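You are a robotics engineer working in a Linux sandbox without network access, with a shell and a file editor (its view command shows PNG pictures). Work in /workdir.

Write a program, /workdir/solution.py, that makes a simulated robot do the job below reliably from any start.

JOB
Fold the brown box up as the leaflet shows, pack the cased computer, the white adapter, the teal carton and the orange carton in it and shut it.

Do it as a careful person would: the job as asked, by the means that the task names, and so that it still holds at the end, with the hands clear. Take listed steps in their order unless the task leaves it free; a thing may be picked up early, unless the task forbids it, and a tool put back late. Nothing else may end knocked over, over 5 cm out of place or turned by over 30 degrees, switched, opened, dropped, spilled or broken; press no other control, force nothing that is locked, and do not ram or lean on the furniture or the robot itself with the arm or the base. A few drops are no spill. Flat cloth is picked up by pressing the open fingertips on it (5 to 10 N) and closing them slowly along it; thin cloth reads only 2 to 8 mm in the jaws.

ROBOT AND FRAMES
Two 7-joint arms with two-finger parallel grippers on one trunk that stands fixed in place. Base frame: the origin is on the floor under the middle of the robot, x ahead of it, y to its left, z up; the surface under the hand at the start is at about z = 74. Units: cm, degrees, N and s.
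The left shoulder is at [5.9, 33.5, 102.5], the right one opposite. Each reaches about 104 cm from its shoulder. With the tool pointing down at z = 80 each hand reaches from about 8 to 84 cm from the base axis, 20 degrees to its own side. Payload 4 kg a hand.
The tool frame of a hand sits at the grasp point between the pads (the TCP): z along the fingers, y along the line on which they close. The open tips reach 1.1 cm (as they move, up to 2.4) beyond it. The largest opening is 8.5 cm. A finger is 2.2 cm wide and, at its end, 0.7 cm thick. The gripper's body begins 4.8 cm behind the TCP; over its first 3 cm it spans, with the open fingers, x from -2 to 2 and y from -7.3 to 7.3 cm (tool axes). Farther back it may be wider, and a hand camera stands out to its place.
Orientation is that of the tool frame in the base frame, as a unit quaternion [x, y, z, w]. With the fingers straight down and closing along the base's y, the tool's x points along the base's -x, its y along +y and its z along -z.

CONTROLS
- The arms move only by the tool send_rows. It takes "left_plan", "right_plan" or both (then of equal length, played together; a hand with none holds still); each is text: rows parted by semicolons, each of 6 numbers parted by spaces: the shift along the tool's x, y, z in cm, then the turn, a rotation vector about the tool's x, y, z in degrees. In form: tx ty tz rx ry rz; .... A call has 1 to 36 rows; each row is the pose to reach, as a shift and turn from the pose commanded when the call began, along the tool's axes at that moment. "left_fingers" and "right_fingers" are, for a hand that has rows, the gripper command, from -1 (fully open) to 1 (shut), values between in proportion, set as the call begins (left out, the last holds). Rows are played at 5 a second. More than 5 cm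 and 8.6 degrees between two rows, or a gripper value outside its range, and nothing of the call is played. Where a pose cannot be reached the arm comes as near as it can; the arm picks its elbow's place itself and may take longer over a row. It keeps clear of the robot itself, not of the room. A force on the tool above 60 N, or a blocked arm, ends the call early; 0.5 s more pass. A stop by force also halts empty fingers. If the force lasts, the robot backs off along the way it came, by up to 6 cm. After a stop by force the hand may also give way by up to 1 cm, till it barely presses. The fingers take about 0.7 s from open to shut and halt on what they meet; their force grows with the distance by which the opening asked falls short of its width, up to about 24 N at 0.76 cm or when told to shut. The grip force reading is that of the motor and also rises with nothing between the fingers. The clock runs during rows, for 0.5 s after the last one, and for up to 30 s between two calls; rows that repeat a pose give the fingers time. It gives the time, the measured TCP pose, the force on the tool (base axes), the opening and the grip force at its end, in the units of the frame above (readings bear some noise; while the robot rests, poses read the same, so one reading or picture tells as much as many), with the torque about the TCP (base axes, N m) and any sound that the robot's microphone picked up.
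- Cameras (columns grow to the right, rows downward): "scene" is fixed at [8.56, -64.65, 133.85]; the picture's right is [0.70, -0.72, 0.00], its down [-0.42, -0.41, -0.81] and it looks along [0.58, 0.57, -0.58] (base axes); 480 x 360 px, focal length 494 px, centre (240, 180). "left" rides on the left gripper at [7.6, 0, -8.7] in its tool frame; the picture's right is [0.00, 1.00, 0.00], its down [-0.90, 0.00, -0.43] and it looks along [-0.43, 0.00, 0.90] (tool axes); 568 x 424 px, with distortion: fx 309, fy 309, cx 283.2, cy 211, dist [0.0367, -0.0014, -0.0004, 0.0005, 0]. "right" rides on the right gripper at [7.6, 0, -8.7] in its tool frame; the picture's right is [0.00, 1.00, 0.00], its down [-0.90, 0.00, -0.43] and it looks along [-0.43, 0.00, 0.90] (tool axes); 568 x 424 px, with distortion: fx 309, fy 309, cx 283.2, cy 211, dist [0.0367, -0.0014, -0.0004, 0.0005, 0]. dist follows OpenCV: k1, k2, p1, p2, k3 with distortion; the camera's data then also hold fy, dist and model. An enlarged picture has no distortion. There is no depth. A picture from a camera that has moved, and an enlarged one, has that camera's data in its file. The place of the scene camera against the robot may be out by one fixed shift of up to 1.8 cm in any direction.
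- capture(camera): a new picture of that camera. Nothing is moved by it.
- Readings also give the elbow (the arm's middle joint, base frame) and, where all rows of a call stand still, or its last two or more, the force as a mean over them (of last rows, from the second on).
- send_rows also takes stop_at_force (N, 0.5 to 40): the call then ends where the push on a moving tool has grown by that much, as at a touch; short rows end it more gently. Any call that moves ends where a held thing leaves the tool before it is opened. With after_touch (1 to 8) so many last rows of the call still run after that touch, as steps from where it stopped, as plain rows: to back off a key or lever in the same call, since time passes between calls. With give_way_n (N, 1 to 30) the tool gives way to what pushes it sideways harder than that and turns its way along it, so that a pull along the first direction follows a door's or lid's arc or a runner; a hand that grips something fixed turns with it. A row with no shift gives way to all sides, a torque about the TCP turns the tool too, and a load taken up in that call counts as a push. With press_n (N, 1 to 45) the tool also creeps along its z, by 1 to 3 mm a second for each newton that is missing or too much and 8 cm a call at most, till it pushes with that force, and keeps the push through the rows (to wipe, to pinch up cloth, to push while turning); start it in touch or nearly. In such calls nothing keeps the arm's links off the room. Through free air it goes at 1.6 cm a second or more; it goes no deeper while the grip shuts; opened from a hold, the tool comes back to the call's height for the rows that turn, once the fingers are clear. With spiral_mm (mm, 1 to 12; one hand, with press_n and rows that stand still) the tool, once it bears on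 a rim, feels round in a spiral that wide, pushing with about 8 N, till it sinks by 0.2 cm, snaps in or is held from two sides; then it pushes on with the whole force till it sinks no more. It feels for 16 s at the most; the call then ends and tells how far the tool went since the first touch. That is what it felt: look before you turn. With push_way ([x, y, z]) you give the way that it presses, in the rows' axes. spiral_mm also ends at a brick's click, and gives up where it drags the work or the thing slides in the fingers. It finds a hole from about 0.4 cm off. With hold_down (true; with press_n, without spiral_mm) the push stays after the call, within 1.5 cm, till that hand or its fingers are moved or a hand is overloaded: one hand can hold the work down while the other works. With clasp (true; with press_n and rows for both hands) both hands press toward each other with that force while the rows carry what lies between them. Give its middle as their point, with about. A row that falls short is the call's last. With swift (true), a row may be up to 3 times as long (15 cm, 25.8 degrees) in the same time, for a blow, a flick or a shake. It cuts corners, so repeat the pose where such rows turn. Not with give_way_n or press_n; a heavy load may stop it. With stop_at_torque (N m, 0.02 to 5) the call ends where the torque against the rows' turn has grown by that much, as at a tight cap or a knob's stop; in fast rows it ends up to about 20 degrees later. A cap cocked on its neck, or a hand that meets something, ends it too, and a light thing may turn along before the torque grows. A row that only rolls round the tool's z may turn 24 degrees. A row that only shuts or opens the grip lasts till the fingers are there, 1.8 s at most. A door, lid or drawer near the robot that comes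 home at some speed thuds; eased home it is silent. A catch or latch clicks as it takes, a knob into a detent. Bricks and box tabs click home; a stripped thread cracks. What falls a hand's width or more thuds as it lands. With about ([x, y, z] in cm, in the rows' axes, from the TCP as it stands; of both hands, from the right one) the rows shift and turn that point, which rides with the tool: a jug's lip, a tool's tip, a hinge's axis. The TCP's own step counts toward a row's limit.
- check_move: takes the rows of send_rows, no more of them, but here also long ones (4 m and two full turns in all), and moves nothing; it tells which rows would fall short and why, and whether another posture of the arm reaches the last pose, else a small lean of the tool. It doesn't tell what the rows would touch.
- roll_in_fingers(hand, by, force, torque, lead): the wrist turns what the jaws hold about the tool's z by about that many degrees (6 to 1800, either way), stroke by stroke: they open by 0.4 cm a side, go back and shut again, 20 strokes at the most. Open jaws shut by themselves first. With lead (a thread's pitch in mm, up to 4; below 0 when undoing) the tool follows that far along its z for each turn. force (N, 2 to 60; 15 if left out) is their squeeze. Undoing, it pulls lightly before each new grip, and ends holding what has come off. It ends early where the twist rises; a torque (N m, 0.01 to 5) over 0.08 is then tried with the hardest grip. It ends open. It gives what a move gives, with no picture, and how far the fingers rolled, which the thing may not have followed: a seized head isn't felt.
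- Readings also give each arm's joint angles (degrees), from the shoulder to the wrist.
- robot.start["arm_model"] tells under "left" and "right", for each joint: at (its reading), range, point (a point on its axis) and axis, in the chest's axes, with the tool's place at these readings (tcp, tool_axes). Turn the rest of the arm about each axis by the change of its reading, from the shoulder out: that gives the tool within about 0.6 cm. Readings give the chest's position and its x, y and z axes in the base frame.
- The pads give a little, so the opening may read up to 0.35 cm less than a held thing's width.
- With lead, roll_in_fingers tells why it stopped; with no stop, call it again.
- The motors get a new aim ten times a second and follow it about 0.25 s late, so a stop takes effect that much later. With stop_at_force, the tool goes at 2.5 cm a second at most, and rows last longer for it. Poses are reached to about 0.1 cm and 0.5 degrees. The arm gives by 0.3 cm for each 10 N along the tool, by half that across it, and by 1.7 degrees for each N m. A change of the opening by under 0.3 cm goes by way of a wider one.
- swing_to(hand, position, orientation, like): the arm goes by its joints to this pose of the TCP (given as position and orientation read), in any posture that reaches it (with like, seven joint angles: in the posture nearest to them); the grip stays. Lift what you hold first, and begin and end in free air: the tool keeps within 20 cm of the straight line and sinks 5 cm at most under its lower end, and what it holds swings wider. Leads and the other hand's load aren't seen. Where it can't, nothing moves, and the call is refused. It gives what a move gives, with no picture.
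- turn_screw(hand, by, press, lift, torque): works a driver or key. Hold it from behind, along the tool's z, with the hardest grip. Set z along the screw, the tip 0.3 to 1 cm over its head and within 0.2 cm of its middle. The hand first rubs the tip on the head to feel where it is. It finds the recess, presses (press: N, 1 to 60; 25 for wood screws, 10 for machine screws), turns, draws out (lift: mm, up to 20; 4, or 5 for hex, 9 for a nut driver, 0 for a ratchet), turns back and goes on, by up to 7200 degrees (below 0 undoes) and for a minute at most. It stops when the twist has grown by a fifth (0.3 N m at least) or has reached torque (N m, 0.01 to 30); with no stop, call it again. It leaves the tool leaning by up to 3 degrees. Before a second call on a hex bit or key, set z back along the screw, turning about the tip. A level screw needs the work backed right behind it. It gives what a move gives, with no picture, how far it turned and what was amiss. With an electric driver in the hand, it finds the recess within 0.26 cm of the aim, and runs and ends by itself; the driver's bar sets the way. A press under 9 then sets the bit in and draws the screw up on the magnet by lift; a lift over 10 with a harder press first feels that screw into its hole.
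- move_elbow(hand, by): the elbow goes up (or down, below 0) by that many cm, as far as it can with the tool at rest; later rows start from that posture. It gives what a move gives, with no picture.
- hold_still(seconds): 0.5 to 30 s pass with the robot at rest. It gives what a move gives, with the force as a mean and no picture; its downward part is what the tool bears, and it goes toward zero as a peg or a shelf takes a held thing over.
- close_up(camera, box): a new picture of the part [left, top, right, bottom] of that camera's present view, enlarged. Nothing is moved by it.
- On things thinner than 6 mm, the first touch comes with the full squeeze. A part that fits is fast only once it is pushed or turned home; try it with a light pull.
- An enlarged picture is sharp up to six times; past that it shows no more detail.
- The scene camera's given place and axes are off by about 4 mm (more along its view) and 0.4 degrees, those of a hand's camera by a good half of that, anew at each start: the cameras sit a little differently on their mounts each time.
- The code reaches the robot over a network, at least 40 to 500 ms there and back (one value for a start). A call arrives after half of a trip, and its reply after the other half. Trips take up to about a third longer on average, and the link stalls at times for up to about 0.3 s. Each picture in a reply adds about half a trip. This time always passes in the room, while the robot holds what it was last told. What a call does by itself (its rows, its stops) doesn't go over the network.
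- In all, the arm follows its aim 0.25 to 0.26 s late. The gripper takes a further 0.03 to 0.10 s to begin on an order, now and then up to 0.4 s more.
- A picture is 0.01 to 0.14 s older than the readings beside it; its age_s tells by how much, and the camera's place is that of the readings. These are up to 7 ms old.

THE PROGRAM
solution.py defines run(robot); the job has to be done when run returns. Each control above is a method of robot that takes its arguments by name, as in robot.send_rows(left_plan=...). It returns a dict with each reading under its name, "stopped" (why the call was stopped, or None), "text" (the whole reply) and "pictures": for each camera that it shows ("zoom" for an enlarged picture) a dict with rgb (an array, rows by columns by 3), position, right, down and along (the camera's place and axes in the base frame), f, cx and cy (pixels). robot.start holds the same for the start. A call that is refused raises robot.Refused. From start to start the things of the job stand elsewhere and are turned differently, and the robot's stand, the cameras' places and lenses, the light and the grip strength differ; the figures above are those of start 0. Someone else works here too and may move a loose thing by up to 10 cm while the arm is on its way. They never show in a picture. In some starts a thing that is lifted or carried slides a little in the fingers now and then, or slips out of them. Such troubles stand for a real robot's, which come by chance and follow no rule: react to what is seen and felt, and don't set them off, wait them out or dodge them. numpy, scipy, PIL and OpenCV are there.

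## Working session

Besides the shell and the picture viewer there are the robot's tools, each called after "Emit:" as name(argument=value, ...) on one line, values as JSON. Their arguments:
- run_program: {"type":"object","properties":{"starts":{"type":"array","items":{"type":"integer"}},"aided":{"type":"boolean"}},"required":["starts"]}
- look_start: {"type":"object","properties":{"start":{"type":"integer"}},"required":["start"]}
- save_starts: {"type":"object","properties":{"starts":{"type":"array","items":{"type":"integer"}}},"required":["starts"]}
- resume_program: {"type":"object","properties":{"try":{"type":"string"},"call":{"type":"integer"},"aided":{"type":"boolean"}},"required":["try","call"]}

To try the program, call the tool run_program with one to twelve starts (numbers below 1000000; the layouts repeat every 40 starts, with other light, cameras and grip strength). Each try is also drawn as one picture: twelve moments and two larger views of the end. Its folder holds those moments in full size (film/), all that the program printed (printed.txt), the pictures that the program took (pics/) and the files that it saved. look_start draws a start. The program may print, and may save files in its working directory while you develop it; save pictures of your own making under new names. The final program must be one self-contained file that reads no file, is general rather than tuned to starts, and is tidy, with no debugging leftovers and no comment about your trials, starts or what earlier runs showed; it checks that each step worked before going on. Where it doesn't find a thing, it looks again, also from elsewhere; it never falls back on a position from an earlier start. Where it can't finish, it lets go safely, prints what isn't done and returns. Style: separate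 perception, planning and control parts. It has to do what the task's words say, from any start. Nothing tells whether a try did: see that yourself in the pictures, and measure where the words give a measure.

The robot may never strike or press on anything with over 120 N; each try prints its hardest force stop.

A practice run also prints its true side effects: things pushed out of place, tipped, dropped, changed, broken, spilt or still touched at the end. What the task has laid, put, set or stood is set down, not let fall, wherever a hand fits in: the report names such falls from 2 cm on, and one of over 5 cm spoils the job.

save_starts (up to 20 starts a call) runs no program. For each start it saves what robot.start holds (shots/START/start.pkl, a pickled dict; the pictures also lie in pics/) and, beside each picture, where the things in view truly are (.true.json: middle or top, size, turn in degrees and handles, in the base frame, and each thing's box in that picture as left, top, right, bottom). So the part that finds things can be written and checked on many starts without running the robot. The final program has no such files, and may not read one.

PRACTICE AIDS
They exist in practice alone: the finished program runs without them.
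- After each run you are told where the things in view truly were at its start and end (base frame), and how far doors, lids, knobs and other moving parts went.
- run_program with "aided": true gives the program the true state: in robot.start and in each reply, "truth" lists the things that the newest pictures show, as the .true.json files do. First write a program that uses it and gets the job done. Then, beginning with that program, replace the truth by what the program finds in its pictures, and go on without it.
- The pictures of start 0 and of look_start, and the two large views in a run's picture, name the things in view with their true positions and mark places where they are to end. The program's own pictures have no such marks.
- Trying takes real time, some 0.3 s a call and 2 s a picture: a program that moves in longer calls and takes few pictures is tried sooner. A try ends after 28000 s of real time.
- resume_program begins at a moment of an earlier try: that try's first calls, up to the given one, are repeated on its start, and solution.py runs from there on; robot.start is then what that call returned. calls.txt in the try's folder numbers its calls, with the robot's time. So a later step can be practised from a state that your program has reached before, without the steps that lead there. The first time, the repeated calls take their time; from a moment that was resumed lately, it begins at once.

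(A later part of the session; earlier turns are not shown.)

Emit:
run_program(starts=[9,33,27,1,13,36,23,28,34,22], aided=true)

```text
start 9: the program ran to its end; ended at 904 s after 413 calls; force stops 0; side effects: none; picture: runs/060_start9/film.png
truly, at the start (base frame, cm): brown box middle [55.4, -25.4, 74.1], turned 146.0 degrees; cased computer middle [68.4, 3.2, 75.3], turned 153.0 degrees; brown box inside top [55.3, -25.5, 74.3], turned 146.0 degrees; white adapter middle [58.4, 0.9, 75.2], turned 131.0 degrees; teal carton middle [81.2, 9.0, 75.2], turned 11.0 degrees; orange carton middle [63.1, 15.2, 75.1], turned -98.0 degrees; brown box right back ear middle [40.4, -26.8, 74.1], turned to 0.0 degrees (shut 90.0, open 0.0); brown box back wall middle [50.2, -33.3, 74.1], turned to -0.0 degrees (shut 90.0, open 0.0); brown box right side middle [45.6, -18.9, 74.1], turned to 0.0 degrees (shut 90.0, open 0.0); brown box right lid wing middle [36.1, -35.1, 74.1], turned to 0.0 degrees (shut 90.0, open 0.0); brown box lid middle [45.2, -40.8, 74.1], turned to -0.0 degrees (shut 90.0, open 0.0); brown box left back ear middle [59.9, -39.7, 74.1], turned to 0.0 degrees (shut 90.0, open 0.0); brown box lid flap middle [40.5, -47.9, 74.1], turned to 0.0 degrees (shut 90.0, open 0.0); brown box left lid wing middle [54.0, -46.9, 74.1], turned to 0.0 degrees (shut 90.0, open 0.0); brown box front wall middle [60.6, -17.5, 74.1], turned to -0.0 degrees (shut 90.0, open 0.0); brown box right front ear middle [51.0, -10.9, 74.1], turned to 0.0 degrees (shut 90.0, open 0.0)
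truly, at the end (base frame, cm): brown box middle [50.1, -8.4, 74.1], turned -179.0 degrees; cased computer middle [53.6, -10.5, 75.6], turned -179.0 degrees; brown box inside top [50.1, -8.6, 74.3], turned -179.0 degrees; white adapter middle [45.5, -11.8, 75.5], turned -179.0 degrees; teal carton middle [45.9, -5.8, 75.5], turned 1.0 degrees; orange carton middle [54.3, -5.2, 75.4], turned 1.0 degrees; brown box back wall middle [50.3, -16.0, 76.2], turned to 87.0 degrees (shut 90.0, open 0.0); brown box wall top middle [50.0, -1.3, 78.3], turned to 82.5 degrees (shut 90.0, open 0.0); brown box left back ear middle [57.6, -15.4, 76.2], turned to 89.5 degrees (shut 90.0, open 0.0); brown box right back ear middle [42.9, -15.7, 76.2], turned to 89.5 degrees (shut 90.0, open 0.0); brown box lid middle [50.1, -9.1, 78.0], turned to 94.6 degrees (shut 90.0, open 0.0); brown box front wall middle [50.0, -1.0, 76.2], turned to 89.3 degrees (shut 90.0, open 0.0); brown box inner wall middle [50.0, -1.7, 76.3], turned to 96.4 degrees (shut 90.0, open 0.0); brown box lid flap middle [50.0, -2.2, 76.2], turned to 84.9 degrees (shut 90.0, open 0.0); brown box left lid wing middle [59.2, -8.7, 76.5], turned to 94.8 degrees (shut 90.0, open 0.0); brown box right lid wing middle [40.9, -9.1, 76.5], turned to 90.7 degrees (shut 90.0, open 0.0)
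truly, parts that move: brown box right back ear turns from 90 (shut) to 0 (open) degrees: 0 at the start, -1.5 to 144.2 on the way, 89.5 at the end; brown box back wall turns from 90 (shut) to 0 (open) degrees: -0 at the start, -0.9 to 90.6 on the way, 87 at the end; brown box right side turns from 90 (shut) to 0 (open) degrees: 0 at the start, -0.4 to 135 on the way, 88.5 at the end; brown box right lid wing turns from 90 (shut) to 0 (open) degrees: 0 at the start, -0.9 to 165.7 on the way, 90.7 at the end; brown box lid turns from 90 (shut) to 0 (open) degrees: -0 at the start, -7.2 to 94.6 on the way, 94.6 at the end; brown box left back ear turns from 90 (shut) to 0 (open) degrees: 0 at the start, -0.5 to 151.5 on the way, 89.5 at the end; brown box lid flap turns from 90 (shut) to 0 (open) degrees: 0 at the start, -6.6 to 105.8 on the way, 84.9 at the end; brown box left lid wing turns from 90 (shut) to 0 (open) degrees: 0 at the start, 0 to 162.9 on the way, 94.8 at the end
The box is folded, packed and shut.

start 33: the program ran to its end; ended at 1166 s after 539 calls; force stops 0; side effects: none; picture: runs/060_start33/film.png
truly, at the start (base frame, cm): brown box middle [61.7, -18.8, 74.1], turned 169.0 degrees; cased computer middle [79.9, -1.7, 75.3], turned -63.0 degrees; brown box inside top [61.7, -19.0, 74.3], turned 169.0 degrees; white adapter middle [62.0, 1.2, 75.2], turned -9.0 degrees; teal carton middle [75.9, 12.3, 75.2], turned 144.0 degrees; orange carton middle [63.0, 9.9, 75.1], turned 173.0 degrees; brown box right back ear middle [48.5, -25.8, 74.1], turned to 0.0 degrees (shut 90.0, open 0.0); brown box right side middle [50.2, -16.6, 74.1], turned to 0.0 degrees (shut 90.0, open 0.0); brown box right lid wing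 middle [47.6, -35.1, 74.1], turned to 0.0 degrees (shut 90.0, open 0.0); brown box back wall middle [59.9, -28.1, 74.1], turned to -0.0 degrees (shut 90.0, open 0.0); brown box lid middle [58.2, -36.9, 74.1], turned to 0.0 degrees (shut 90.0, open 0.0); brown box right front ear middle [52.1, -7.1, 74.1], turned to 0.0 degrees (shut 90.0, open 0.0); brown box front wall middle [63.6, -9.5, 74.1], turned to -0.0 degrees (shut 90.0, open 0.0); brown box wall top middle [64.0, -7.2, 74.1], turned to -0.0 degrees (shut 90.0, open 0.0); brown box lid flap middle [56.5, -45.3, 74.1], turned to 0.0 degrees (shut 90.0, open 0.0); brown box left back ear middle [71.4, -30.3, 74.1], turned to 0.0 degrees (shut 90.0, open 0.0)
truly, at the end (base frame, cm): brown box middle [55.5, -2.4, 74.1], turned 178.0 degrees; cased computer middle [58.9, -5.1, 75.6], turned -2.0 degrees; brown box inside top [55.5, -2.6, 74.3], turned 178.0 degrees; white adapter middle [50.5, -5.8, 75.5], turned -1.0 degrees; teal carton middle [51.2, 0.1, 75.5], turned 178.0 degrees; orange carton middle [59.4, 0.6, 75.4], turned 178.0 degrees; brown box wall top middle [55.7, 4.7, 78.3], turned to 81.3 degrees (shut 90.0, open 0.0); brown box front wall middle [55.7, 5.0, 76.2], turned to 89.3 degrees (shut 90.0, open 0.0); brown box inner wall middle [55.7, 4.3, 76.3], turned to 97.5 degrees (shut 90.0, open 0.0); brown box lid flap middle [55.2, -9.5, 91.5], turned to 65.7 degrees (shut 90.0, open 0.0); brown box lid middle [55.2, -11.7, 84.2], turned to 46.3 degrees (shut 90.0, open 0.0); brown box right lid wing middle [46.0, -9.9, 84.3], turned to 90.5 degrees (shut 90.0, open 0.0); brown box left side middle [65.1, -2.7, 76.2], turned to 89.7 degrees (shut 90.0, open 0.0); brown box right side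 middle [45.8, -2.1, 76.2], turned to 88.9 degrees (shut 90.0, open 0.0); brown box left lid wing middle [64.3, -10.5, 84.3], turned to 94.2 degrees (shut 90.0, open 0.0); brown box right back ear middle [47.9, -9.4, 76.2], turned to 85.6 degrees (shut 90.0, open 0.0)
truly, parts that move: brown box right back ear turns from 90 (shut) to 0 (open) degrees: 0 at the start, -3.9 to 148.3 on the way, 85.6 at the end; brown box right side turns from 90 (shut) to 0 (open) degrees: 0 at the start, -1.2 to 136.2 on the way, 88.9 at the end; brown box right lid wing turns from 90 (shut) to 0 (open) degrees: 0 at the start, 0 to 161.8 on the way, 90.5 at the end; brown box back wall turns from 90 (shut) to 0 (open) degrees: -0 at the start, -0.8 to 90.6 on the way, 49.8 at the end; brown box lid turns from 90 (shut) to 0 (open) degrees: 0 at the start, -0.1 to 81.2 on the way, 46.3 at the end; brown box right front ear turns from 90 (shut) to 0 (open) degrees: 0 at the start, -4 to 150 on the way, 89.5 at the end; brown box front wall turns from 90 (shut) to 0 (open) degrees: -0 at the start, -0.1 to 91.7 on the way, 89.3 at the end; brown box wall top turns from 90 (shut) to 0 (open) degrees: -0 at the start, -0.3 to 98.6 on the way, 81.3 at the end
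Stopped: the lid would not stay shut. Not done: shut the lid.

start 27: the program ran to its end; ended at 822 s after 393 calls; force stops 0; side effects: none; picture: runs/060_start27/film.png
truly, at the start (base frame, cm): brown box middle [50.8, -18.1, 74.1], turned 177.0 degrees; cased computer middle [45.3, 10.6, 75.3], turned 16.0 degrees; brown box inside top [50.8, -18.3, 74.3], turned 177.0 degrees; white adapter middle [73.0, 17.8, 75.2], turned 124.0 degrees; teal carton middle [61.2, 8.2, 75.2], turned 102.0 degrees; orange carton middle [51.7, 2.2, 75.1], turned 65.0 degrees; brown box back wall middle [50.3, -27.6, 74.1], turned to -0.0 degrees (shut 90.0, open 0.0); brown box right back ear middle [38.6, -26.9, 74.1], turned to 0.0 degrees (shut 90.0, open 0.0); brown box lid middle [49.8, -36.5, 74.1], turned to 0.0 degrees (shut 90.0, open 0.0); brown box right side middle [39.1, -17.5, 74.1], turned to 0.0 degrees (shut 90.0, open 0.0); brown box right lid wing middle [39.0, -36.2, 74.1], turned to 0.0 degrees (shut 90.0, open 0.0); brown box left back ear middle [62.0, -28.2, 74.1], turned to 0.0 degrees (shut 90.0, open 0.0); brown box left side middle [62.5, -18.8, 74.1], turned to 0.0 degrees (shut 90.0, open 0.0); brown box left lid wing middle [60.5, -37.4, 74.1], turned to 0.0 degrees (shut 90.0, open 0.0); brown box front wall middle [51.4, -8.7, 74.1], turned to -0.0 degrees (shut 90.0, open 0.0); brown box lid flap middle [49.3, -45.0, 74.1], turned to 0.0 degrees (shut 90.0, open 0.0)
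truly, at the end (base frame, cm): brown box middle [54.5, -6.8, 74.1], turned -180.0 degrees; cased computer middle [57.8, -8.6, 75.6], turned 1.0 degrees; brown box inside top [54.5, -6.9, 74.3], turned -180.0 degrees; white adapter middle [49.7, -9.7, 75.5], turned 180.0 degrees; teal carton middle [50.1, -4.0, 75.5], turned 0.0 degrees; orange carton middle [58.4, -3.4, 75.4], turned -179.0 degrees; brown box back wall middle [54.5, -14.3, 76.2], turned to 87.1 degrees (shut 90.0, open 0.0); brown box wall top middle [54.4, 0.3, 78.3], turned to 82.5 degrees (shut 90.0, open 0.0); brown box right back ear middle [47.2, -13.9, 76.2], turned to 89.4 degrees (shut 90.0, open 0.0); brown box left back ear middle [61.8, -13.8, 76.2], turned to 89.5 degrees (shut 90.0, open 0.0); brown box lid middle [54.5, -7.5, 78.0], turned to 94.8 degrees (shut 90.0, open 0.0); brown box front wall middle [54.4, 0.7, 76.2], turned to 89.3 degrees (shut 90.0, open 0.0); brown box inner wall middle [54.4, -0.1, 76.3], turned to 96.5 degrees (shut 90.0, open 0.0); brown box lid flap middle [54.4, -0.5, 76.2], turned to 84.6 degrees (shut 90.0, open 0.0); brown box left lid wing middle [63.6, -7.2, 76.5], turned to 94.3 degrees (shut 90.0, open 0.0); brown box right lid wing middle [45.2, -7.3, 76.5], turned to 89.3 degrees (shut 90.0, open 0.0)
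truly, parts that move: brown box back wall turns from 90 (shut) to 0 (open) degrees: -0 at the start, -0.9 to 90.6 on the way, 87.1 at the end; brown box right back ear turns from 90 (shut) to 0 (open) degrees: 0 at the start, -3.2 to 147.8 on the way, 89.4 at the end; brown box lid turns from 90 (shut) to 0 (open) degrees: 0 at the start, -7.3 to 94.8 on the way, 94.8 at the end; brown box right side turns from 90 (shut) to 0 (open) degrees: 0 at the start, 0 to 135.9 on the way, 88.8 at the end; brown box right lid wing turns from 90 (shut) to 0 (open) degrees: 0 at the start, 0 to 159.2 on the way, 89.3 at the end; brown box left back ear turns from 90 (shut) to 0 (open) degrees: 0 at the start, -0.3 to 152.2 on the way, 89.5 at the end; brown box left side turns from 90 (shut) to 0 (open) degrees: 0 at the start, 0 to 134.3 on the way, 89.5 at the end; brown box left lid wing turns from 90 (shut) to 0 (open) degrees: 0 at the start, 0 to 162.5 on the way, 94.3 at the end
The box is folded, packed and shut.

start 1: the program ran to its end; ended at 1061 s after 449 calls; force stops 0; side effects: none; picture: runs/060_start1/film.png
truly, at the start (base frame, cm): brown box middle [62.1, -22.6, 74.1], turned -176.0 degrees; cased computer middle [74.7, 1.1, 75.3], turned -25.0 degrees; brown box inside top [62.1, -22.7, 74.3], turned -176.0 degrees; white adapter middle [56.4, 3.9, 75.2], turned 49.0 degrees; teal carton middle [74.8, 11.0, 75.2], turned 141.0 degrees; orange carton middle [64.6, 4.6, 75.1], turned 157.0 degrees; brown box right back ear middle [51.2, -32.8, 74.1], turned to 0.0 degrees (shut 90.0, open 0.0); brown box right lid wing middle [52.8, -42.0, 74.1], turned to 0.0 degrees (shut 90.0, open 0.0); brown box back wall middle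 [62.8, -32.0, 74.1], turned to -0.0 degrees (shut 90.0, open 0.0); brown box right side middle [50.4, -23.4, 74.1], turned to 0.0 degrees (shut 90.0, open 0.0); brown box lid middle [63.5, -40.9, 74.1], turned to 0.0 degrees (shut 90.0, open 0.0); brown box lid flap middle [64.2, -49.4, 74.1], turned to 0.0 degrees (shut 90.0, open 0.0); brown box right front ear middle [49.7, -13.8, 74.1], turned to 0.0 degrees (shut 90.0, open 0.0); brown box left back ear middle [74.5, -31.0, 74.1], turned to 0.0 degrees (shut 90.0, open 0.0); brown box left lid wing middle [74.2, -40.4, 74.1], turned to 0.0 degrees (shut 90.0, open 0.0); brown box front wall middle [61.4, -13.1, 74.1], turned to -0.0 degrees (shut 90.0, open 0.0)
truly, at the end (base frame, cm): brown box middle [59.6, -5.6, 74.1], turned -180.0 degrees; cased computer middle [63.1, -7.8, 75.6], turned 0.0 degrees; brown box inside top [59.6, -5.8, 74.3], turned -180.0 degrees; white adapter middle [55.0, -8.8, 75.5], turned 0.0 degrees; teal carton middle [55.4, -2.9, 75.5], turned -179.0 degrees; orange carton middle [63.7, -2.3, 75.4], turned -179.0 degrees; brown box back wall middle [59.7, -13.1, 76.2], turned to 87.1 degrees (shut 90.0, open 0.0); brown box wall top middle [59.6, 1.5, 78.3], turned to 81.9 degrees (shut 90.0, open 0.0); brown box left back ear middle [67.0, -12.7, 76.2], turned to 89.5 degrees (shut 90.0, open 0.0); brown box right back ear middle [52.4, -12.7, 76.2], turned to 89.6 degrees (shut 90.0, open 0.0); brown box lid middle [59.6, -6.3, 78.0], turned to 95.0 degrees (shut 90.0, open 0.0); brown box front wall middle [59.6, 1.8, 76.2], turned to 89.3 degrees (shut 90.0, open 0.0); brown box inner wall middle [59.6, 1.1, 76.3], turned to 97.0 degrees (shut 90.0, open 0.0); brown box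 left lid wing middle [68.7, -6.0, 76.5], turned to 94.7 degrees (shut 90.0, open 0.0); brown box right lid wing middle [50.4, -6.2, 76.4], turned to 90.1 degrees (shut 90.0, open 0.0); brown box left side middle [69.3, -5.5, 76.2], turned to 89.5 degrees (shut 90.0, open 0.0)
truly, parts that move: brown box right back ear turns from 90 (shut) to 0 (open) degrees: 0 at the start, -4.8 to 144.5 on the way, 89.6 at the end; brown box right lid wing turns from 90 (shut) to 0 (open) degrees: 0 at the start, -2 to 168.8 on the way, 90.1 at the end; brown box back wall turns from 90 (shut) to 0 (open) degrees: -0 at the start, -0.6 to 90.6 on the way, 87.1 at the end; brown box right side turns from 90 (shut) to 0 (open) degrees: 0 at the start, -0.6 to 136.7 on the way, 88.6 at the end; brown box lid turns from 90 (shut) to 0 (open) degrees: 0 at the start, -3.4 to 95 on the way, 95 at the end; brown box lid flap turns from 90 (shut) to 0 (open) degrees: 0 at the start, -6.5 to 97 on the way, 84.5 at the end; brown box right front ear turns from 90 (shut) to 0 (open) degrees: 0 at the start, -4.8 to 151.5 on the way, 89.5 at the end; brown box left back ear turns from 90 (shut) to 0 (open) degrees: 0 at the start, -0.1 to 145.8 on the way, 89.5 at the end
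The box is folded, packed and shut.

start 13: the program ran to its end; ended at 998 s after 498 calls; force stops 0; side effects: none; picture: runs/060_start13/film.png
truly, at the start (base frame, cm): brown box middle [58.9, -5.7, 74.1], turned 140.0 degrees; cased computer middle [59.6, 22.1, 75.3], turned -168.0 degrees; brown box inside top [58.8, -5.8, 74.3], turned 140.0 degrees; white adapter middle [61.2, 33.6, 75.2], turned 176.0 degrees; teal carton middle [73.9, 17.5, 75.2], turned 138.0 degrees; orange carton middle [82.1, 22.4, 75.1], turned 86.0 degrees; brown box right back ear middle [43.9, -5.5, 74.1], turned to 0.0 degrees (shut 90.0, open 0.0); brown box right lid wing middle [38.7, -13.3, 74.1], turned to 0.0 degrees (shut 90.0, open 0.0); brown box back wall middle [52.8, -13.0, 74.1], turned to -0.0 degrees (shut 90.0, open 0.0); brown box right side middle [49.8, 1.8, 74.1], turned to 0.0 degrees (shut 90.0, open 0.0); brown box lid middle [47.1, -19.9, 74.1], turned to -0.0 degrees (shut 90.0, open 0.0); brown box right front ear middle [56.0, 9.2, 74.1], turned to 0.0 degrees (shut 90.0, open 0.0); brown box lid flap middle [41.7, -26.4, 74.1], turned to 0.0 degrees (shut 90.0, open 0.0); brown box left back ear middle [61.9, -20.4, 74.1], turned to 0.0 degrees (shut 90.0, open 0.0); brown box front wall middle [64.9, 1.6, 74.1], turned to -0.0 degrees (shut 90.0, open 0.0); brown box left lid wing middle [55.2, -27.0, 74.1], turned to 0.0 degrees (shut 90.0, open 0.0)
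truly, at the end (base frame, cm): brown box middle [50.0, -9.1, 74.1], turned -179.0 degrees; cased computer middle [53.3, -10.1, 75.6], turned -176.0 degrees; brown box inside top [50.0, -9.3, 74.3], turned -179.0 degrees; white adapter middle [45.5, -11.7, 75.5], turned 180.0 degrees; teal carton middle [45.8, -5.9, 75.5], turned -176.0 degrees; orange carton middle [53.9, -5.3, 75.4], turned -176.0 degrees; brown box back wall middle [50.2, -16.6, 76.2], turned to 87.0 degrees (shut 90.0, open 0.0); brown box left back ear middle [57.5, -16.0, 76.2], turned to 89.3 degrees (shut 90.0, open 0.0); brown box right back ear middle [42.9, -16.4, 76.2], turned to 89.3 degrees (shut 90.0, open 0.0); brown box lid middle [50.0, -9.8, 78.1], turned to 94.5 degrees (shut 90.0, open 0.0); brown box wall top middle [49.8, -2.0, 78.3], turned to 84.9 degrees (shut 90.0, open 0.0); brown box front wall middle [49.8, -1.7, 76.2], turned to 89.3 degrees (shut 90.0, open 0.0); brown box inner wall middle [49.8, -2.4, 76.3], turned to 94.1 degrees (shut 90.0, open 0.0); brown box left lid wing middle [59.2, -9.4, 76.5], turned to 92.1 degrees (shut 90.0, open 0.0); brown box right lid wing middle [40.9, -9.8, 76.5], turned to 91.6 degrees (shut 90.0, open 0.0); brown box left side middle [59.7, -8.9, 76.2], turned to 89.4 degrees (shut 90.0, open 0.0)
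truly, parts that move: brown box right back ear turns from 90 (shut) to 0 (open) degrees: 0 at the start, -3.1 to 147 on the way, 89.3 at the end; brown box right lid wing turns from 90 (shut) to 0 (open) degrees: 0 at the start, -0.2 to 163.6 on the way, 91.6 at the end; brown box back wall turns from 90 (shut) to 0 (open) degrees: -0 at the start, -0.3 to 90.6 on the way, 87 at the end; brown box right side turns from 90 (shut) to 0 (open) degrees: 0 at the start, -0.3 to 135.8 on the way, 88.9 at the end; brown box lid turns from 90 (shut) to 0 (open) degrees: -0 at the start, -3.3 to 94.5 on the way, 94.5 at the end; brown box right front ear turns from 90 (shut) to 0 (open) degrees: 0 at the start, -3.1 to 148.5 on the way, 89.5 at the end; brown box lid flap turns from 90 (shut) to 0 (open) degrees: 0 at the start, -6.2 to 104 on the way, 85 at the end; brown box left back ear turns from 90 (shut) to 0 (open) degrees: 0 at the start, -0.3 to 146.8 on the way, 89.3 at the end
The box is folded, packed and shut.

start 36: the program ran to its end; ended at 816 s after 371 calls; force stops 0; side effects: none; picture: runs/060_start36/film.png
truly, at the start (base frame, cm): brown box middle [65.1, -24.5, 74.1], turned -159.0 degrees; cased computer middle [68.8, 8.2, 75.3], turned -158.0 degrees; brown box inside top [65.2, -24.6, 74.3], turned -159.0 degrees; white adapter middle [56.5, 14.4, 75.2], turned -108.0 degrees; teal carton middle [78.9, -3.5, 75.2], turned 66.0 degrees; orange carton middle [69.4, -2.2, 75.1], turned 103.0 degrees; brown box right side middle [54.2, -28.7, 74.1], turned to 0.0 degrees (shut 90.0, open 0.0); brown box right front ear middle [50.7, -19.7, 74.1], turned to 0.0 degrees (shut 90.0, open 0.0); brown box right back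 ear middle [57.6, -37.5, 74.1], turned to 0.0 degrees (shut 90.0, open 0.0); brown box inner wall middle [60.0, -11.2, 74.1], turned to 0.0 degrees (shut 90.0, open 0.0); brown box wall top middle [60.9, -13.4, 74.1], turned to -0.0 degrees (shut 90.0, open 0.0); brown box right lid wing middle [61.8, -45.8, 74.1], turned to 0.0 degrees (shut 90.0, open 0.0); brown box front wall middle [61.7, -15.6, 74.1], turned to -0.0 degrees (shut 90.0, open 0.0); brown box back wall middle [68.5, -33.3, 74.1], turned to -0.0 degrees (shut 90.0, open 0.0); brown box left front ear middle [72.6, -11.3, 74.1], turned to 0.0 degrees (shut 90.0, open 0.0); brown box lid middle [71.7, -41.7, 74.1], turned to 0.0 degrees (shut 90.0, open 0.0)
truly, at the end (base frame, cm): brown box middle [60.0, -27.9, 74.1], turned -179.0 degrees; cased computer middle [63.4, -29.7, 75.6], turned -179.0 degrees; brown box inside top [60.0, -28.1, 74.3], turned -179.0 degrees; white adapter middle [55.1, -30.8, 75.5], turned -179.0 degrees; teal carton middle [78.9, -3.5, 75.2], turned 66.0 degrees; orange carton middle [69.4, -2.2, 75.1], turned 103.0 degrees; brown box right side middle [50.3, -28.1, 76.2], turned to 89.1 degrees (shut 90.0, open 0.0); brown box wall top middle [59.8, -20.8, 78.3], turned to 82.5 degrees (shut 90.0, open 0.0); brown box right back ear middle [52.7, -35.4, 76.2], turned to 83.4 degrees (shut 90.0, open 0.0); brown box inner wall middle [59.8, -21.2, 76.3], turned to 96.4 degrees (shut 90.0, open 0.0); brown box front wall middle [59.8, -20.5, 76.2], turned to 89.3 degrees (shut 90.0, open 0.0); brown box back wall middle [60.1, -37.4, 74.2], turned to 0.0 degrees (shut 90.0, open 0.0); brown box left back ear middle [67.5, -35.1, 76.2], turned to 82.9 degrees (shut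 90.0, open 0.0); brown box left side middle [69.7, -27.7, 76.2], turned to 88.6 degrees (shut 90.0, open 0.0); brown box lid middle [60.3, -46.3, 74.2], turned to -0.1 degrees (shut 90.0, open 0.0); brown box right lid wing middle [49.6, -46.8, 74.2], turned to 0.2 degrees (shut 90.0, open 0.0)
truly, parts that move: brown box right side turns from 90 (shut) to 0 (open) degrees: 0 at the start, -1.3 to 134.1 on the way, 89.1 at the end; brown box right front ear turns from 90 (shut) to 0 (open) degrees: 0 at the start, -0.2 to 146.5 on the way, 89.5 at the end; brown box right back ear turns from 90 (shut) to 0 (open) degrees: 0 at the start, -0.1 to 148 on the way, 83.4 at the end; brown box inner wall turns from 90 (shut) to 0 (open) degrees: 0 at the start, -1.3 to 108.3 on the way, 96.4 at the end; brown box wall top turns from 90 (shut) to 0 (open) degrees: -0 at the start, -0.2 to 98.5 on the way, 82.5 at the end; brown box right lid wing turns from 90 (shut) to 0 (open) degrees: 0 at the start, 0 to 0.3 on the way, 0.2 at the end; brown box front wall turns from 90 (shut) to 0 (open) degrees: -0 at the start, -0.1 to 91.6 on the way, 89.3 at the end; brown box back wall turns from 90 (shut) to 0 (open) degrees: -0 at the start, -1.2 to 0.2 on the way, 0 at the end
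Stopped: the teal carton could not be packed. Not done: pack the four things, move the tray to the middle, fold the back wall and the flap, fold the wings, raise the lid, shut the lid.

start 23: the program ran to its end; ended at 1255 s after 518 calls; force stops 0; side effects: none; picture: runs/060_start23/film.png
truly, at the start (base frame, cm): brown box middle [63.8, -0.8, 74.1], turned 174.0 degrees; cased computer middle [81.7, 22.1, 75.3], turned -20.0 degrees; brown box inside top [63.8, -0.9, 74.3], turned 174.0 degrees; white adapter middle [87.6, 32.4, 75.2], turned 8.0 degrees; teal carton middle [72.3, 26.9, 75.2], turned -109.0 degrees; orange carton middle [62.2, 23.1, 75.1], turned -80.0 degrees; brown box right back ear middle [51.3, -8.9, 74.1], turned to 0.0 degrees (shut 90.0, open 0.0); brown box right side middle [52.2, 0.4, 74.1], turned to 0.0 degrees (shut 90.0, open 0.0); brown box back wall middle [62.9, -10.2, 74.1], turned to -0.0 degrees (shut 90.0, open 0.0); brown box right lid wing middle [51.2, -18.3, 74.1], turned to 0.0 degrees (shut 90.0, open 0.0); brown box lid middle [62.0, -19.1, 74.1], turned to 0.0 degrees (shut 90.0, open 0.0); brown box right front ear middle [53.2, 10.0, 74.1], turned to 0.0 degrees (shut 90.0, open 0.0); brown box front wall middle [64.8, 8.7, 74.1], turned to -0.0 degrees (shut 90.0, open 0.0); brown box lid flap middle [61.1, -27.6, 74.1], turned to 0.0 degrees (shut 90.0, open 0.0); brown box left back ear middle [74.5, -11.3, 74.1], turned to 0.0 degrees (shut 90.0, open 0.0); brown box wall top middle [65.1, 11.0, 74.1], turned to -0.0 degrees (shut 90.0, open 0.0)
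truly, at the end (base frame, cm): brown box middle [59.9, -5.0, 74.1], turned -179.0 degrees; cased computer middle [63.0, -6.6, 75.6], turned 1.0 degrees; brown box inside top [59.9, -5.2, 74.3], turned -179.0 degrees; white adapter middle [55.0, -8.4, 75.5], turned 1.0 degrees; teal carton middle [55.7, -2.2, 75.5], turned -177.0 degrees; orange carton middle [63.9, -1.9, 75.4], turned 1.0 degrees; brown box back wall middle [60.0, -12.6, 76.2], turned to 87.1 degrees (shut 90.0, open 0.0); brown box wall top middle [59.8, 2.1, 78.3], turned to 82.2 degrees (shut 90.0, open 0.0); brown box left back ear middle [67.3, -12.0, 76.2], turned to 89.5 degrees (shut 90.0, open 0.0); brown box right back ear middle [52.6, -12.2, 76.2], turned to 89.5 degrees (shut 90.0, open 0.0); brown box lid middle [59.9, -5.7, 78.0], turned to 95.1 degrees (shut 90.0, open 0.0); brown box front wall middle [59.8, 2.4, 76.2], turned to 89.3 degrees (shut 90.0, open 0.0); brown box inner wall middle [59.8, 1.7, 76.3], turned to 96.7 degrees (shut 90.0, open 0.0); brown box left lid wing middle [69.0, -5.4, 76.4], turned to 94.3 degrees (shut 90.0, open 0.0); brown box right lid wing middle [50.7, -5.6, 76.4], turned to 90.3 degrees (shut 90.0, open 0.0); brown box left side middle [69.5, -4.9, 76.2], turned to 89.5 degrees (shut 90.0, open 0.0)
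truly, parts that move: brown box right back ear turns from 90 (shut) to 0 (open) degrees: 0 at the start, -2.2 to 144.9 on the way, 89.5 at the end; brown box right side turns from 90 (shut) to 0 (open) degrees: 0 at the start, -2.1 to 135.4 on the way, 88.5 at the end; brown box back wall turns from 90 (shut) to 0 (open) degrees: -0 at the start, -0.5 to 90.6 on the way, 87.1 at the end; brown box right lid wing turns from 90 (shut) to 0 (open) degrees: 0 at the start, -0.8 to 165.3 on the way, 90.3 at the end; brown box lid turns from 90 (shut) to 0 (open) degrees: 0 at the start, -2.3 to 95.1 on the way, 95.1 at the end; brown box right front ear turns from 90 (shut) to 0 (open) degrees: 0 at the start, -2.3 to 147.4 on the way, 89.5 at the end; brown box front wall turns from 90 (shut) to 0 (open) degrees: -0 at the start, -0.1 to 91.7 on the way, 89.3 at the end; brown box lid flap turns from 90 (shut) to 0 (open) degrees: 0 at the start, -7 to 95.1 on the way, 84.3 at the end
The box is folded, packed and shut.

start 28: the program ran to its end; ended at 914 s after 448 calls; force stops 0; side effects: none; picture: runs/060_start28/film.png
truly, at the start (base frame, cm): brown box middle [52.9, -17.8, 74.1], turned 143.0 degrees; cased computer middle [59.9, 9.0, 75.3], turned -24.0 degrees; brown box inside top [52.8, -17.9, 74.3], turned 143.0 degrees; white adapter middle [42.4, 6.9, 75.2], turned 100.0 degrees; teal carton middle [71.0, 17.4, 75.2], turned 84.0 degrees; orange carton middle [49.7, 16.1, 75.1], turned 157.0 degrees; brown box back wall middle [47.2, -25.4, 74.1], turned to -0.0 degrees (shut 90.0, open 0.0); brown box lid middle [41.8, -32.5, 74.1], turned to -0.0 degrees (shut 90.0, open 0.0); brown box left back ear middle [56.5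, -32.3, 74.1], turned to 0.0 degrees (shut 90.0, open 0.0); brown box right back ear middle [37.9, -18.3, 74.1], turned to 0.0 degrees (shut 90.0, open 0.0); brown box left lid wing middle [50.2, -39.2, 74.1], turned to 0.0 degrees (shut 90.0, open 0.0); brown box left side middle [62.2, -24.9, 74.1], turned to 0.0 degrees (shut 90.0, open 0.0); brown box right lid wing middle [33.0, -26.2, 74.1], turned to 0.0 degrees (shut 90.0, open 0.0); brown box right side middle [43.5, -10.7, 74.1], turned to 0.0 degrees (shut 90.0, open 0.0); brown box lid flap middle [36.7, -39.3, 74.1], turned to 0.0 degrees (shut 90.0, open 0.0); brown box front wall middle [58.6, -10.2, 74.1], turned to -0.0 degrees (shut 90.0, open 0.0)
truly, at the end (base frame, cm): brown box middle [54.6, -6.3, 74.1], turned 179.0 degrees; cased computer middle [58.4, -8.4, 75.6], turned -1.0 degrees; brown box inside top [54.6, -6.5, 74.3], turned 179.0 degrees; white adapter middle [50.0, -9.2, 75.5], turned 179.0 degrees; teal carton middle [50.4, -3.4, 75.5], turned -1.0 degrees; orange carton middle [58.7, -3.4, 75.4], turned 179.0 degrees; brown box back wall middle [54.5, -13.8, 76.2], turned to 87.0 degrees (shut 90.0, open 0.0); brown box wall top middle [54.7, 0.8, 78.3], turned to 83.2 degrees (shut 90.0, open 0.0); brown box left back ear middle [61.8, -13.5, 76.2], turned to 89.4 degrees (shut 90.0, open 0.0); brown box right back ear middle [47.1, -13.3, 76.2], turned to 89.5 degrees (shut 90.0, open 0.0); brown box lid middle [54.6, -7.0, 78.1], turned to 94.0 degrees (shut 90.0, open 0.0); brown box front wall middle [54.7, 1.1, 76.2], turned to 89.3 degrees (shut 90.0, open 0.0); brown box inner wall middle [54.7, 0.4, 76.3], turned to 95.7 degrees (shut 90.0, open 0.0); brown box left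 lid wing middle [63.7, -6.9, 76.6], turned to 94.7 degrees (shut 90.0, open 0.0); brown box right lid wing middle [45.4, -6.6, 76.6], turned to 89.8 degrees (shut 90.0, open 0.0); brown box left side middle [64.3, -6.5, 76.2], turned to 89.2 degrees (shut 90.0, open 0.0)
truly, parts that move: brown box back wall turns from 90 (shut) to 0 (open) degrees: -0 at the start, -1.3 to 90.6 on the way, 87 at the end; brown box lid turns from 90 (shut) to 0 (open) degrees: -0 at the start, -4 to 94 on the way, 94 at the end; brown box left back ear turns from 90 (shut) to 0 (open) degrees: 0 at the start, -0.2 to 151 on the way, 89.4 at the end; brown box right back ear turns from 90 (shut) to 0 (open) degrees: 0 at the start, -1.5 to 154.3 on the way, 89.5 at the end; brown box left lid wing turns from 90 (shut) to 0 (open) degrees: 0 at the start, 0 to 163.2 on the way, 94.7 at the end; brown box left side turns from 90 (shut) to 0 (open) degrees: 0 at the start, 0 to 134.1 on the way, 89.2 at the end; brown box right lid wing turns from 90 (shut) to 0 (open) degrees: 0 at the start, 0 to 164 on the way, 89.8 at the end; brown box right side turns from 90 (shut) to 0 (open) degrees: 0 at the start, 0 to 135 on the way, 89.2 at the end
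The box is folded, packed and shut.

start 34: the program ran to its end; ended at 1079 s after 427 calls; force stops 0; side effects: none; picture: runs/060_start34/film.png
truly, at the start (base frame, cm): brown box middle [55.2, -11.9, 74.1], turned -151.0 degrees; cased computer middle [49.5, 12.3, 75.3], turned 106.0 degrees; brown box inside top [55.3, -12.0, 74.3], turned -151.0 degrees; white adapter middle [59.3, 19.5, 75.2], turned 69.0 degrees; teal carton middle [58.0, 30.8, 75.2], turned -41.0 degrees; orange carton middle [47.1, 25.3, 75.1], turned 115.0 degrees; brown box right side middle [45.0, -17.5, 74.1], turned to 0.0 degrees (shut 90.0, open 0.0); brown box back wall middle [59.8, -20.2, 74.1], turned to -0.0 degrees (shut 90.0, open 0.0); brown box front wall middle [50.7, -3.6, 74.1], turned to -0.0 degrees (shut 90.0, open 0.0); brown box right back ear middle [49.5, -25.8, 74.1], turned to 0.0 degrees (shut 90.0, open 0.0); brown box right front ear middle [40.4, -9.1, 74.1], turned to 0.0 degrees (shut 90.0, open 0.0); brown box wall top middle [49.5, -1.5, 74.1], turned to -0.0 degrees (shut 90.0, open 0.0); brown box left side middle [65.5, -6.3, 74.1], turned to 0.0 degrees (shut 90.0, open 0.0); brown box inner wall middle [48.4, 0.6, 74.1], turned to 0.0 degrees (shut 90.0, open 0.0); brown box left back ear middle [70.0, -14.5, 74.1], turned to 0.0 degrees (shut 90.0, open 0.0); brown box lid middle [64.1, -28.1, 74.1], turned to 0.0 degrees (shut 90.0, open 0.0)
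truly, at the end (base frame, cm): brown box middle [49.7, -20.4, 74.2], turned -179.0 degrees; cased computer middle [47.4, -6.4, 75.3], turned 105.0 degrees; brown box inside top [49.7, -20.6, 74.3], turned -179.0 degrees; white adapter middle [59.3, 19.5, 75.2], turned 69.0 degrees; teal carton middle [58.0, 30.8, 75.2], turned -41.0 degrees; orange carton middle [47.1, 25.3, 75.1], turned 115.0 degrees; brown box right side middle [40.1, -20.6, 76.2], turned to 89.9 degrees (shut 90.0, open 0.0); brown box wall top middle [49.6, -13.3, 78.3], turned to 81.9 degrees (shut 90.0, open 0.0); brown box right back ear middle [42.6, -27.8, 76.2], turned to 86.4 degrees (shut 90.0, open 0.0); brown box inner wall middle [49.6, -13.7, 76.3], turned to 97.0 degrees (shut 90.0, open 0.0); brown box front wall middle [49.5, -13.0, 76.2], turned to 89.3 degrees (shut 90.0, open 0.0); brown box back wall middle [50.0, -29.9, 74.2], turned to 0.0 degrees (shut 90.0, open 0.0); brown box left back ear middle [57.3, -27.4, 76.2], turned to 87.7 degrees (shut 90.0, open 0.0); brown box left side middle [59.4, -20.2, 76.2], turned to 88.5 degrees (shut 90.0, open 0.0); brown box lid middle [50.2, -38.8, 74.2], turned to -0.0 degrees (shut 90.0, open 0.0); brown box right lid wing middle [39.5, -39.4, 74.2], turned to 0.4 degrees (shut 90.0, open 0.0)
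truly, parts that move: brown box right side turns from 90 (shut) to 0 (open) degrees: 0 at the start, -1.5 to 135 on the way, 89.9 at the end; brown box back wall turns from 90 (shut) to 0 (open) degrees: -0 at the start, -0.7 to 0.2 on the way, 0 at the end; brown box front wall turns from 90 (shut) to 0 (open) degrees: -0 at the start, -0 to 91.6 on the way, 89.3 at the end; brown box right back ear turns from 90 (shut) to 0 (open) degrees: 0 at the start, -1.4 to 152.3 on the way, 86.4 at the end; brown box right front ear turns from 90 (shut) to 0 (open) degrees: 0 at the start, -1.5 to 145.2 on the way, 89.5 at the end; brown box wall top turns from 90 (shut) to 0 (open) degrees: -0 at the start, -0.2 to 98.3 on the way, 81.9 at the end; brown box left side turns from 90 (shut) to 0 (open) degrees: 0 at the start, 0 to 134.9 on the way, 88.5 at the end; brown box inner wall turns from 90 (shut) to 0 (open) degrees: 0 at the start, 0 to 107.8 on the way, 97 at the end
Stopped: the cased computer could not be packed. Not done: pack the four things, move the tray to the middle, fold the back wall and the flap, fold the wings, raise the lid, shut the lid.

start 22: the program ran to its end; ended at 877 s after 433 calls; force stops 1, the hardest at 70 N; side effects: none; picture: runs/060_start22/film.png
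truly, at the start (base frame, cm): brown box middle [59.9, -16.6, 74.1], turned 156.0 degrees; cased computer middle [47.6, 22.5, 75.3], turned -13.0 degrees; brown box inside top [59.8, -16.8, 74.3], turned 156.0 degrees; white adapter middle [75.3, 13.9, 75.2], turned -87.0 degrees; teal carton middle [68.9, 4.7, 75.2], turned 106.0 degrees; orange carton middle [48.5, 13.3, 75.1], turned 153.0 degrees; brown box right back ear middle [45.4, -20.6, 74.1], turned to 0.0 degrees (shut 90.0, open 0.0); brown box back wall middle [56.1, -25.3, 74.1], turned to -0.0 degrees (shut 90.0, open 0.0); brown box right lid wing middle [42.6, -29.5, 74.1], turned to 0.0 degrees (shut 90.0, open 0.0); brown box lid middle [52.5, -33.5, 74.1], turned to 0.0 degrees (shut 90.0, open 0.0); brown box right side middle [49.1, -11.9, 74.1], turned to 0.0 degrees (shut 90.0, open 0.0); brown box lid flap middle [49.1, -41.3, 74.1], turned to 0.0 degrees (shut 90.0, open 0.0); brown box left back ear middle [66.8, -29.9, 74.1], turned to 0.0 degrees (shut 90.0, open 0.0); brown box left lid wing middle [62.2, -38.1, 74.1], turned to 0.0 degrees (shut 90.0, open 0.0); brown box right front ear middle [53.0, -3.1, 74.1], turned to 0.0 degrees (shut 90.0, open 0.0); brown box front wall middle [63.7, -7.9, 74.1], turned to -0.0 degrees (shut 90.0, open 0.0)
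truly, at the end (base frame, cm): brown box middle [50.5, -8.0, 74.1], turned 180.0 degrees; cased computer middle [54.2, -10.2, 75.6], turned 0.0 degrees; brown box inside top [50.4, -8.1, 74.3], turned 180.0 degrees; white adapter middle [45.9, -11.1, 75.5], turned 180.0 degrees; teal carton middle [46.4, -5.4, 75.5], turned 0.0 degrees; orange carton middle [54.4, -4.8, 75.4], turned 180.0 degrees; brown box lid flap middle [50.4, -15.4, 91.9], turned to 52.1 degrees (shut 90.0, open 0.0); brown box wall top middle [50.5, -0.9, 78.3], turned to 89.6 degrees (shut 90.0, open 0.0); brown box front wall middle [50.5, -0.5, 76.2], turned to 89.3 degrees (shut 90.0, open 0.0); brown box inner wall middle [50.5, -1.2, 76.2], turned to 89.4 degrees (shut 90.0, open 0.0); brown box lid middle [50.4, -17.4, 84.1], turned to 46.2 degrees (shut 90.0, open 0.0); brown box left lid wing middle [59.5, -16.0, 84.3], turned to 93.4 degrees (shut 90.0, open 0.0); brown box right lid wing middle [41.2, -15.8, 84.3], turned to 90.4 degrees (shut 90.0, open 0.0); brown box left side middle [60.1, -8.0, 76.2], turned to 89.1 degrees (shut 90.0, open 0.0); brown box right side middle [40.8, -7.9, 76.2], turned to 89.1 degrees (shut 90.0, open 0.0); brown box left back ear middle [57.7, -15.3, 76.2], turned to 85.6 degrees (shut 90.0, open 0.0)
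truly, parts that move: brown box right back ear turns from 90 (shut) to 0 (open) degrees: 0 at the start, -3.9 to 143.5 on the way, 85.6 at the end; brown box back wall turns from 90 (shut) to 0 (open) degrees: -0 at the start, -0.6 to 90.6 on the way, 48.9 at the end; brown box right lid wing turns from 90 (shut) to 0 (open) degrees: 0 at the start, 0 to 164.8 on the way, 90.4 at the end; brown box lid turns from 90 (shut) to 0 (open) degrees: 0 at the start, -0.1 to 81.2 on the way, 46.2 at the end; brown box right side turns from 90 (shut) to 0 (open) degrees: 0 at the start, -0.8 to 136.2 on the way, 89.1 at the end; brown box lid flap turns from 90 (shut) to 0 (open) degrees: 0 at the start, -7.2 to 89.6 on the way, 52.1 at the end; brown box left back ear turns from 90 (shut) to 0 (open) degrees: 0 at the start, 0 to 145.3 on the way, 85.6 at the end; brown box left lid wing turns from 90 (shut) to 0 (open) degrees: 0 at the start, 0 to 159.9 on the way, 93.4 at the end
Stopped: a move ended early: stopped in row 2 (left hand): the force on the tool passed its limit at 70 N (the readings are from after the stop); the commanded pose is now the measured one. Not done: shut the lid.
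```

```bash
cd /workdir && ls && wc -l src/*.py && ls runs | tail -5 && ls runs/060 | head -20
```

```text
__pycache__
dev
mk.py
pics
runs
shots
solution.py
src
start0
  178 src/a_base.py
  296 src/b_see.py
  192 src/c_plan.py
  161 src/d_ctl.py
  744 src/e_job.py
   86 src/z_dbg.py
 1657 total
060_start28
060_start33
060_start34
060_start36
060_start9ls: cannot access 'runs/060': No such file or directory
```

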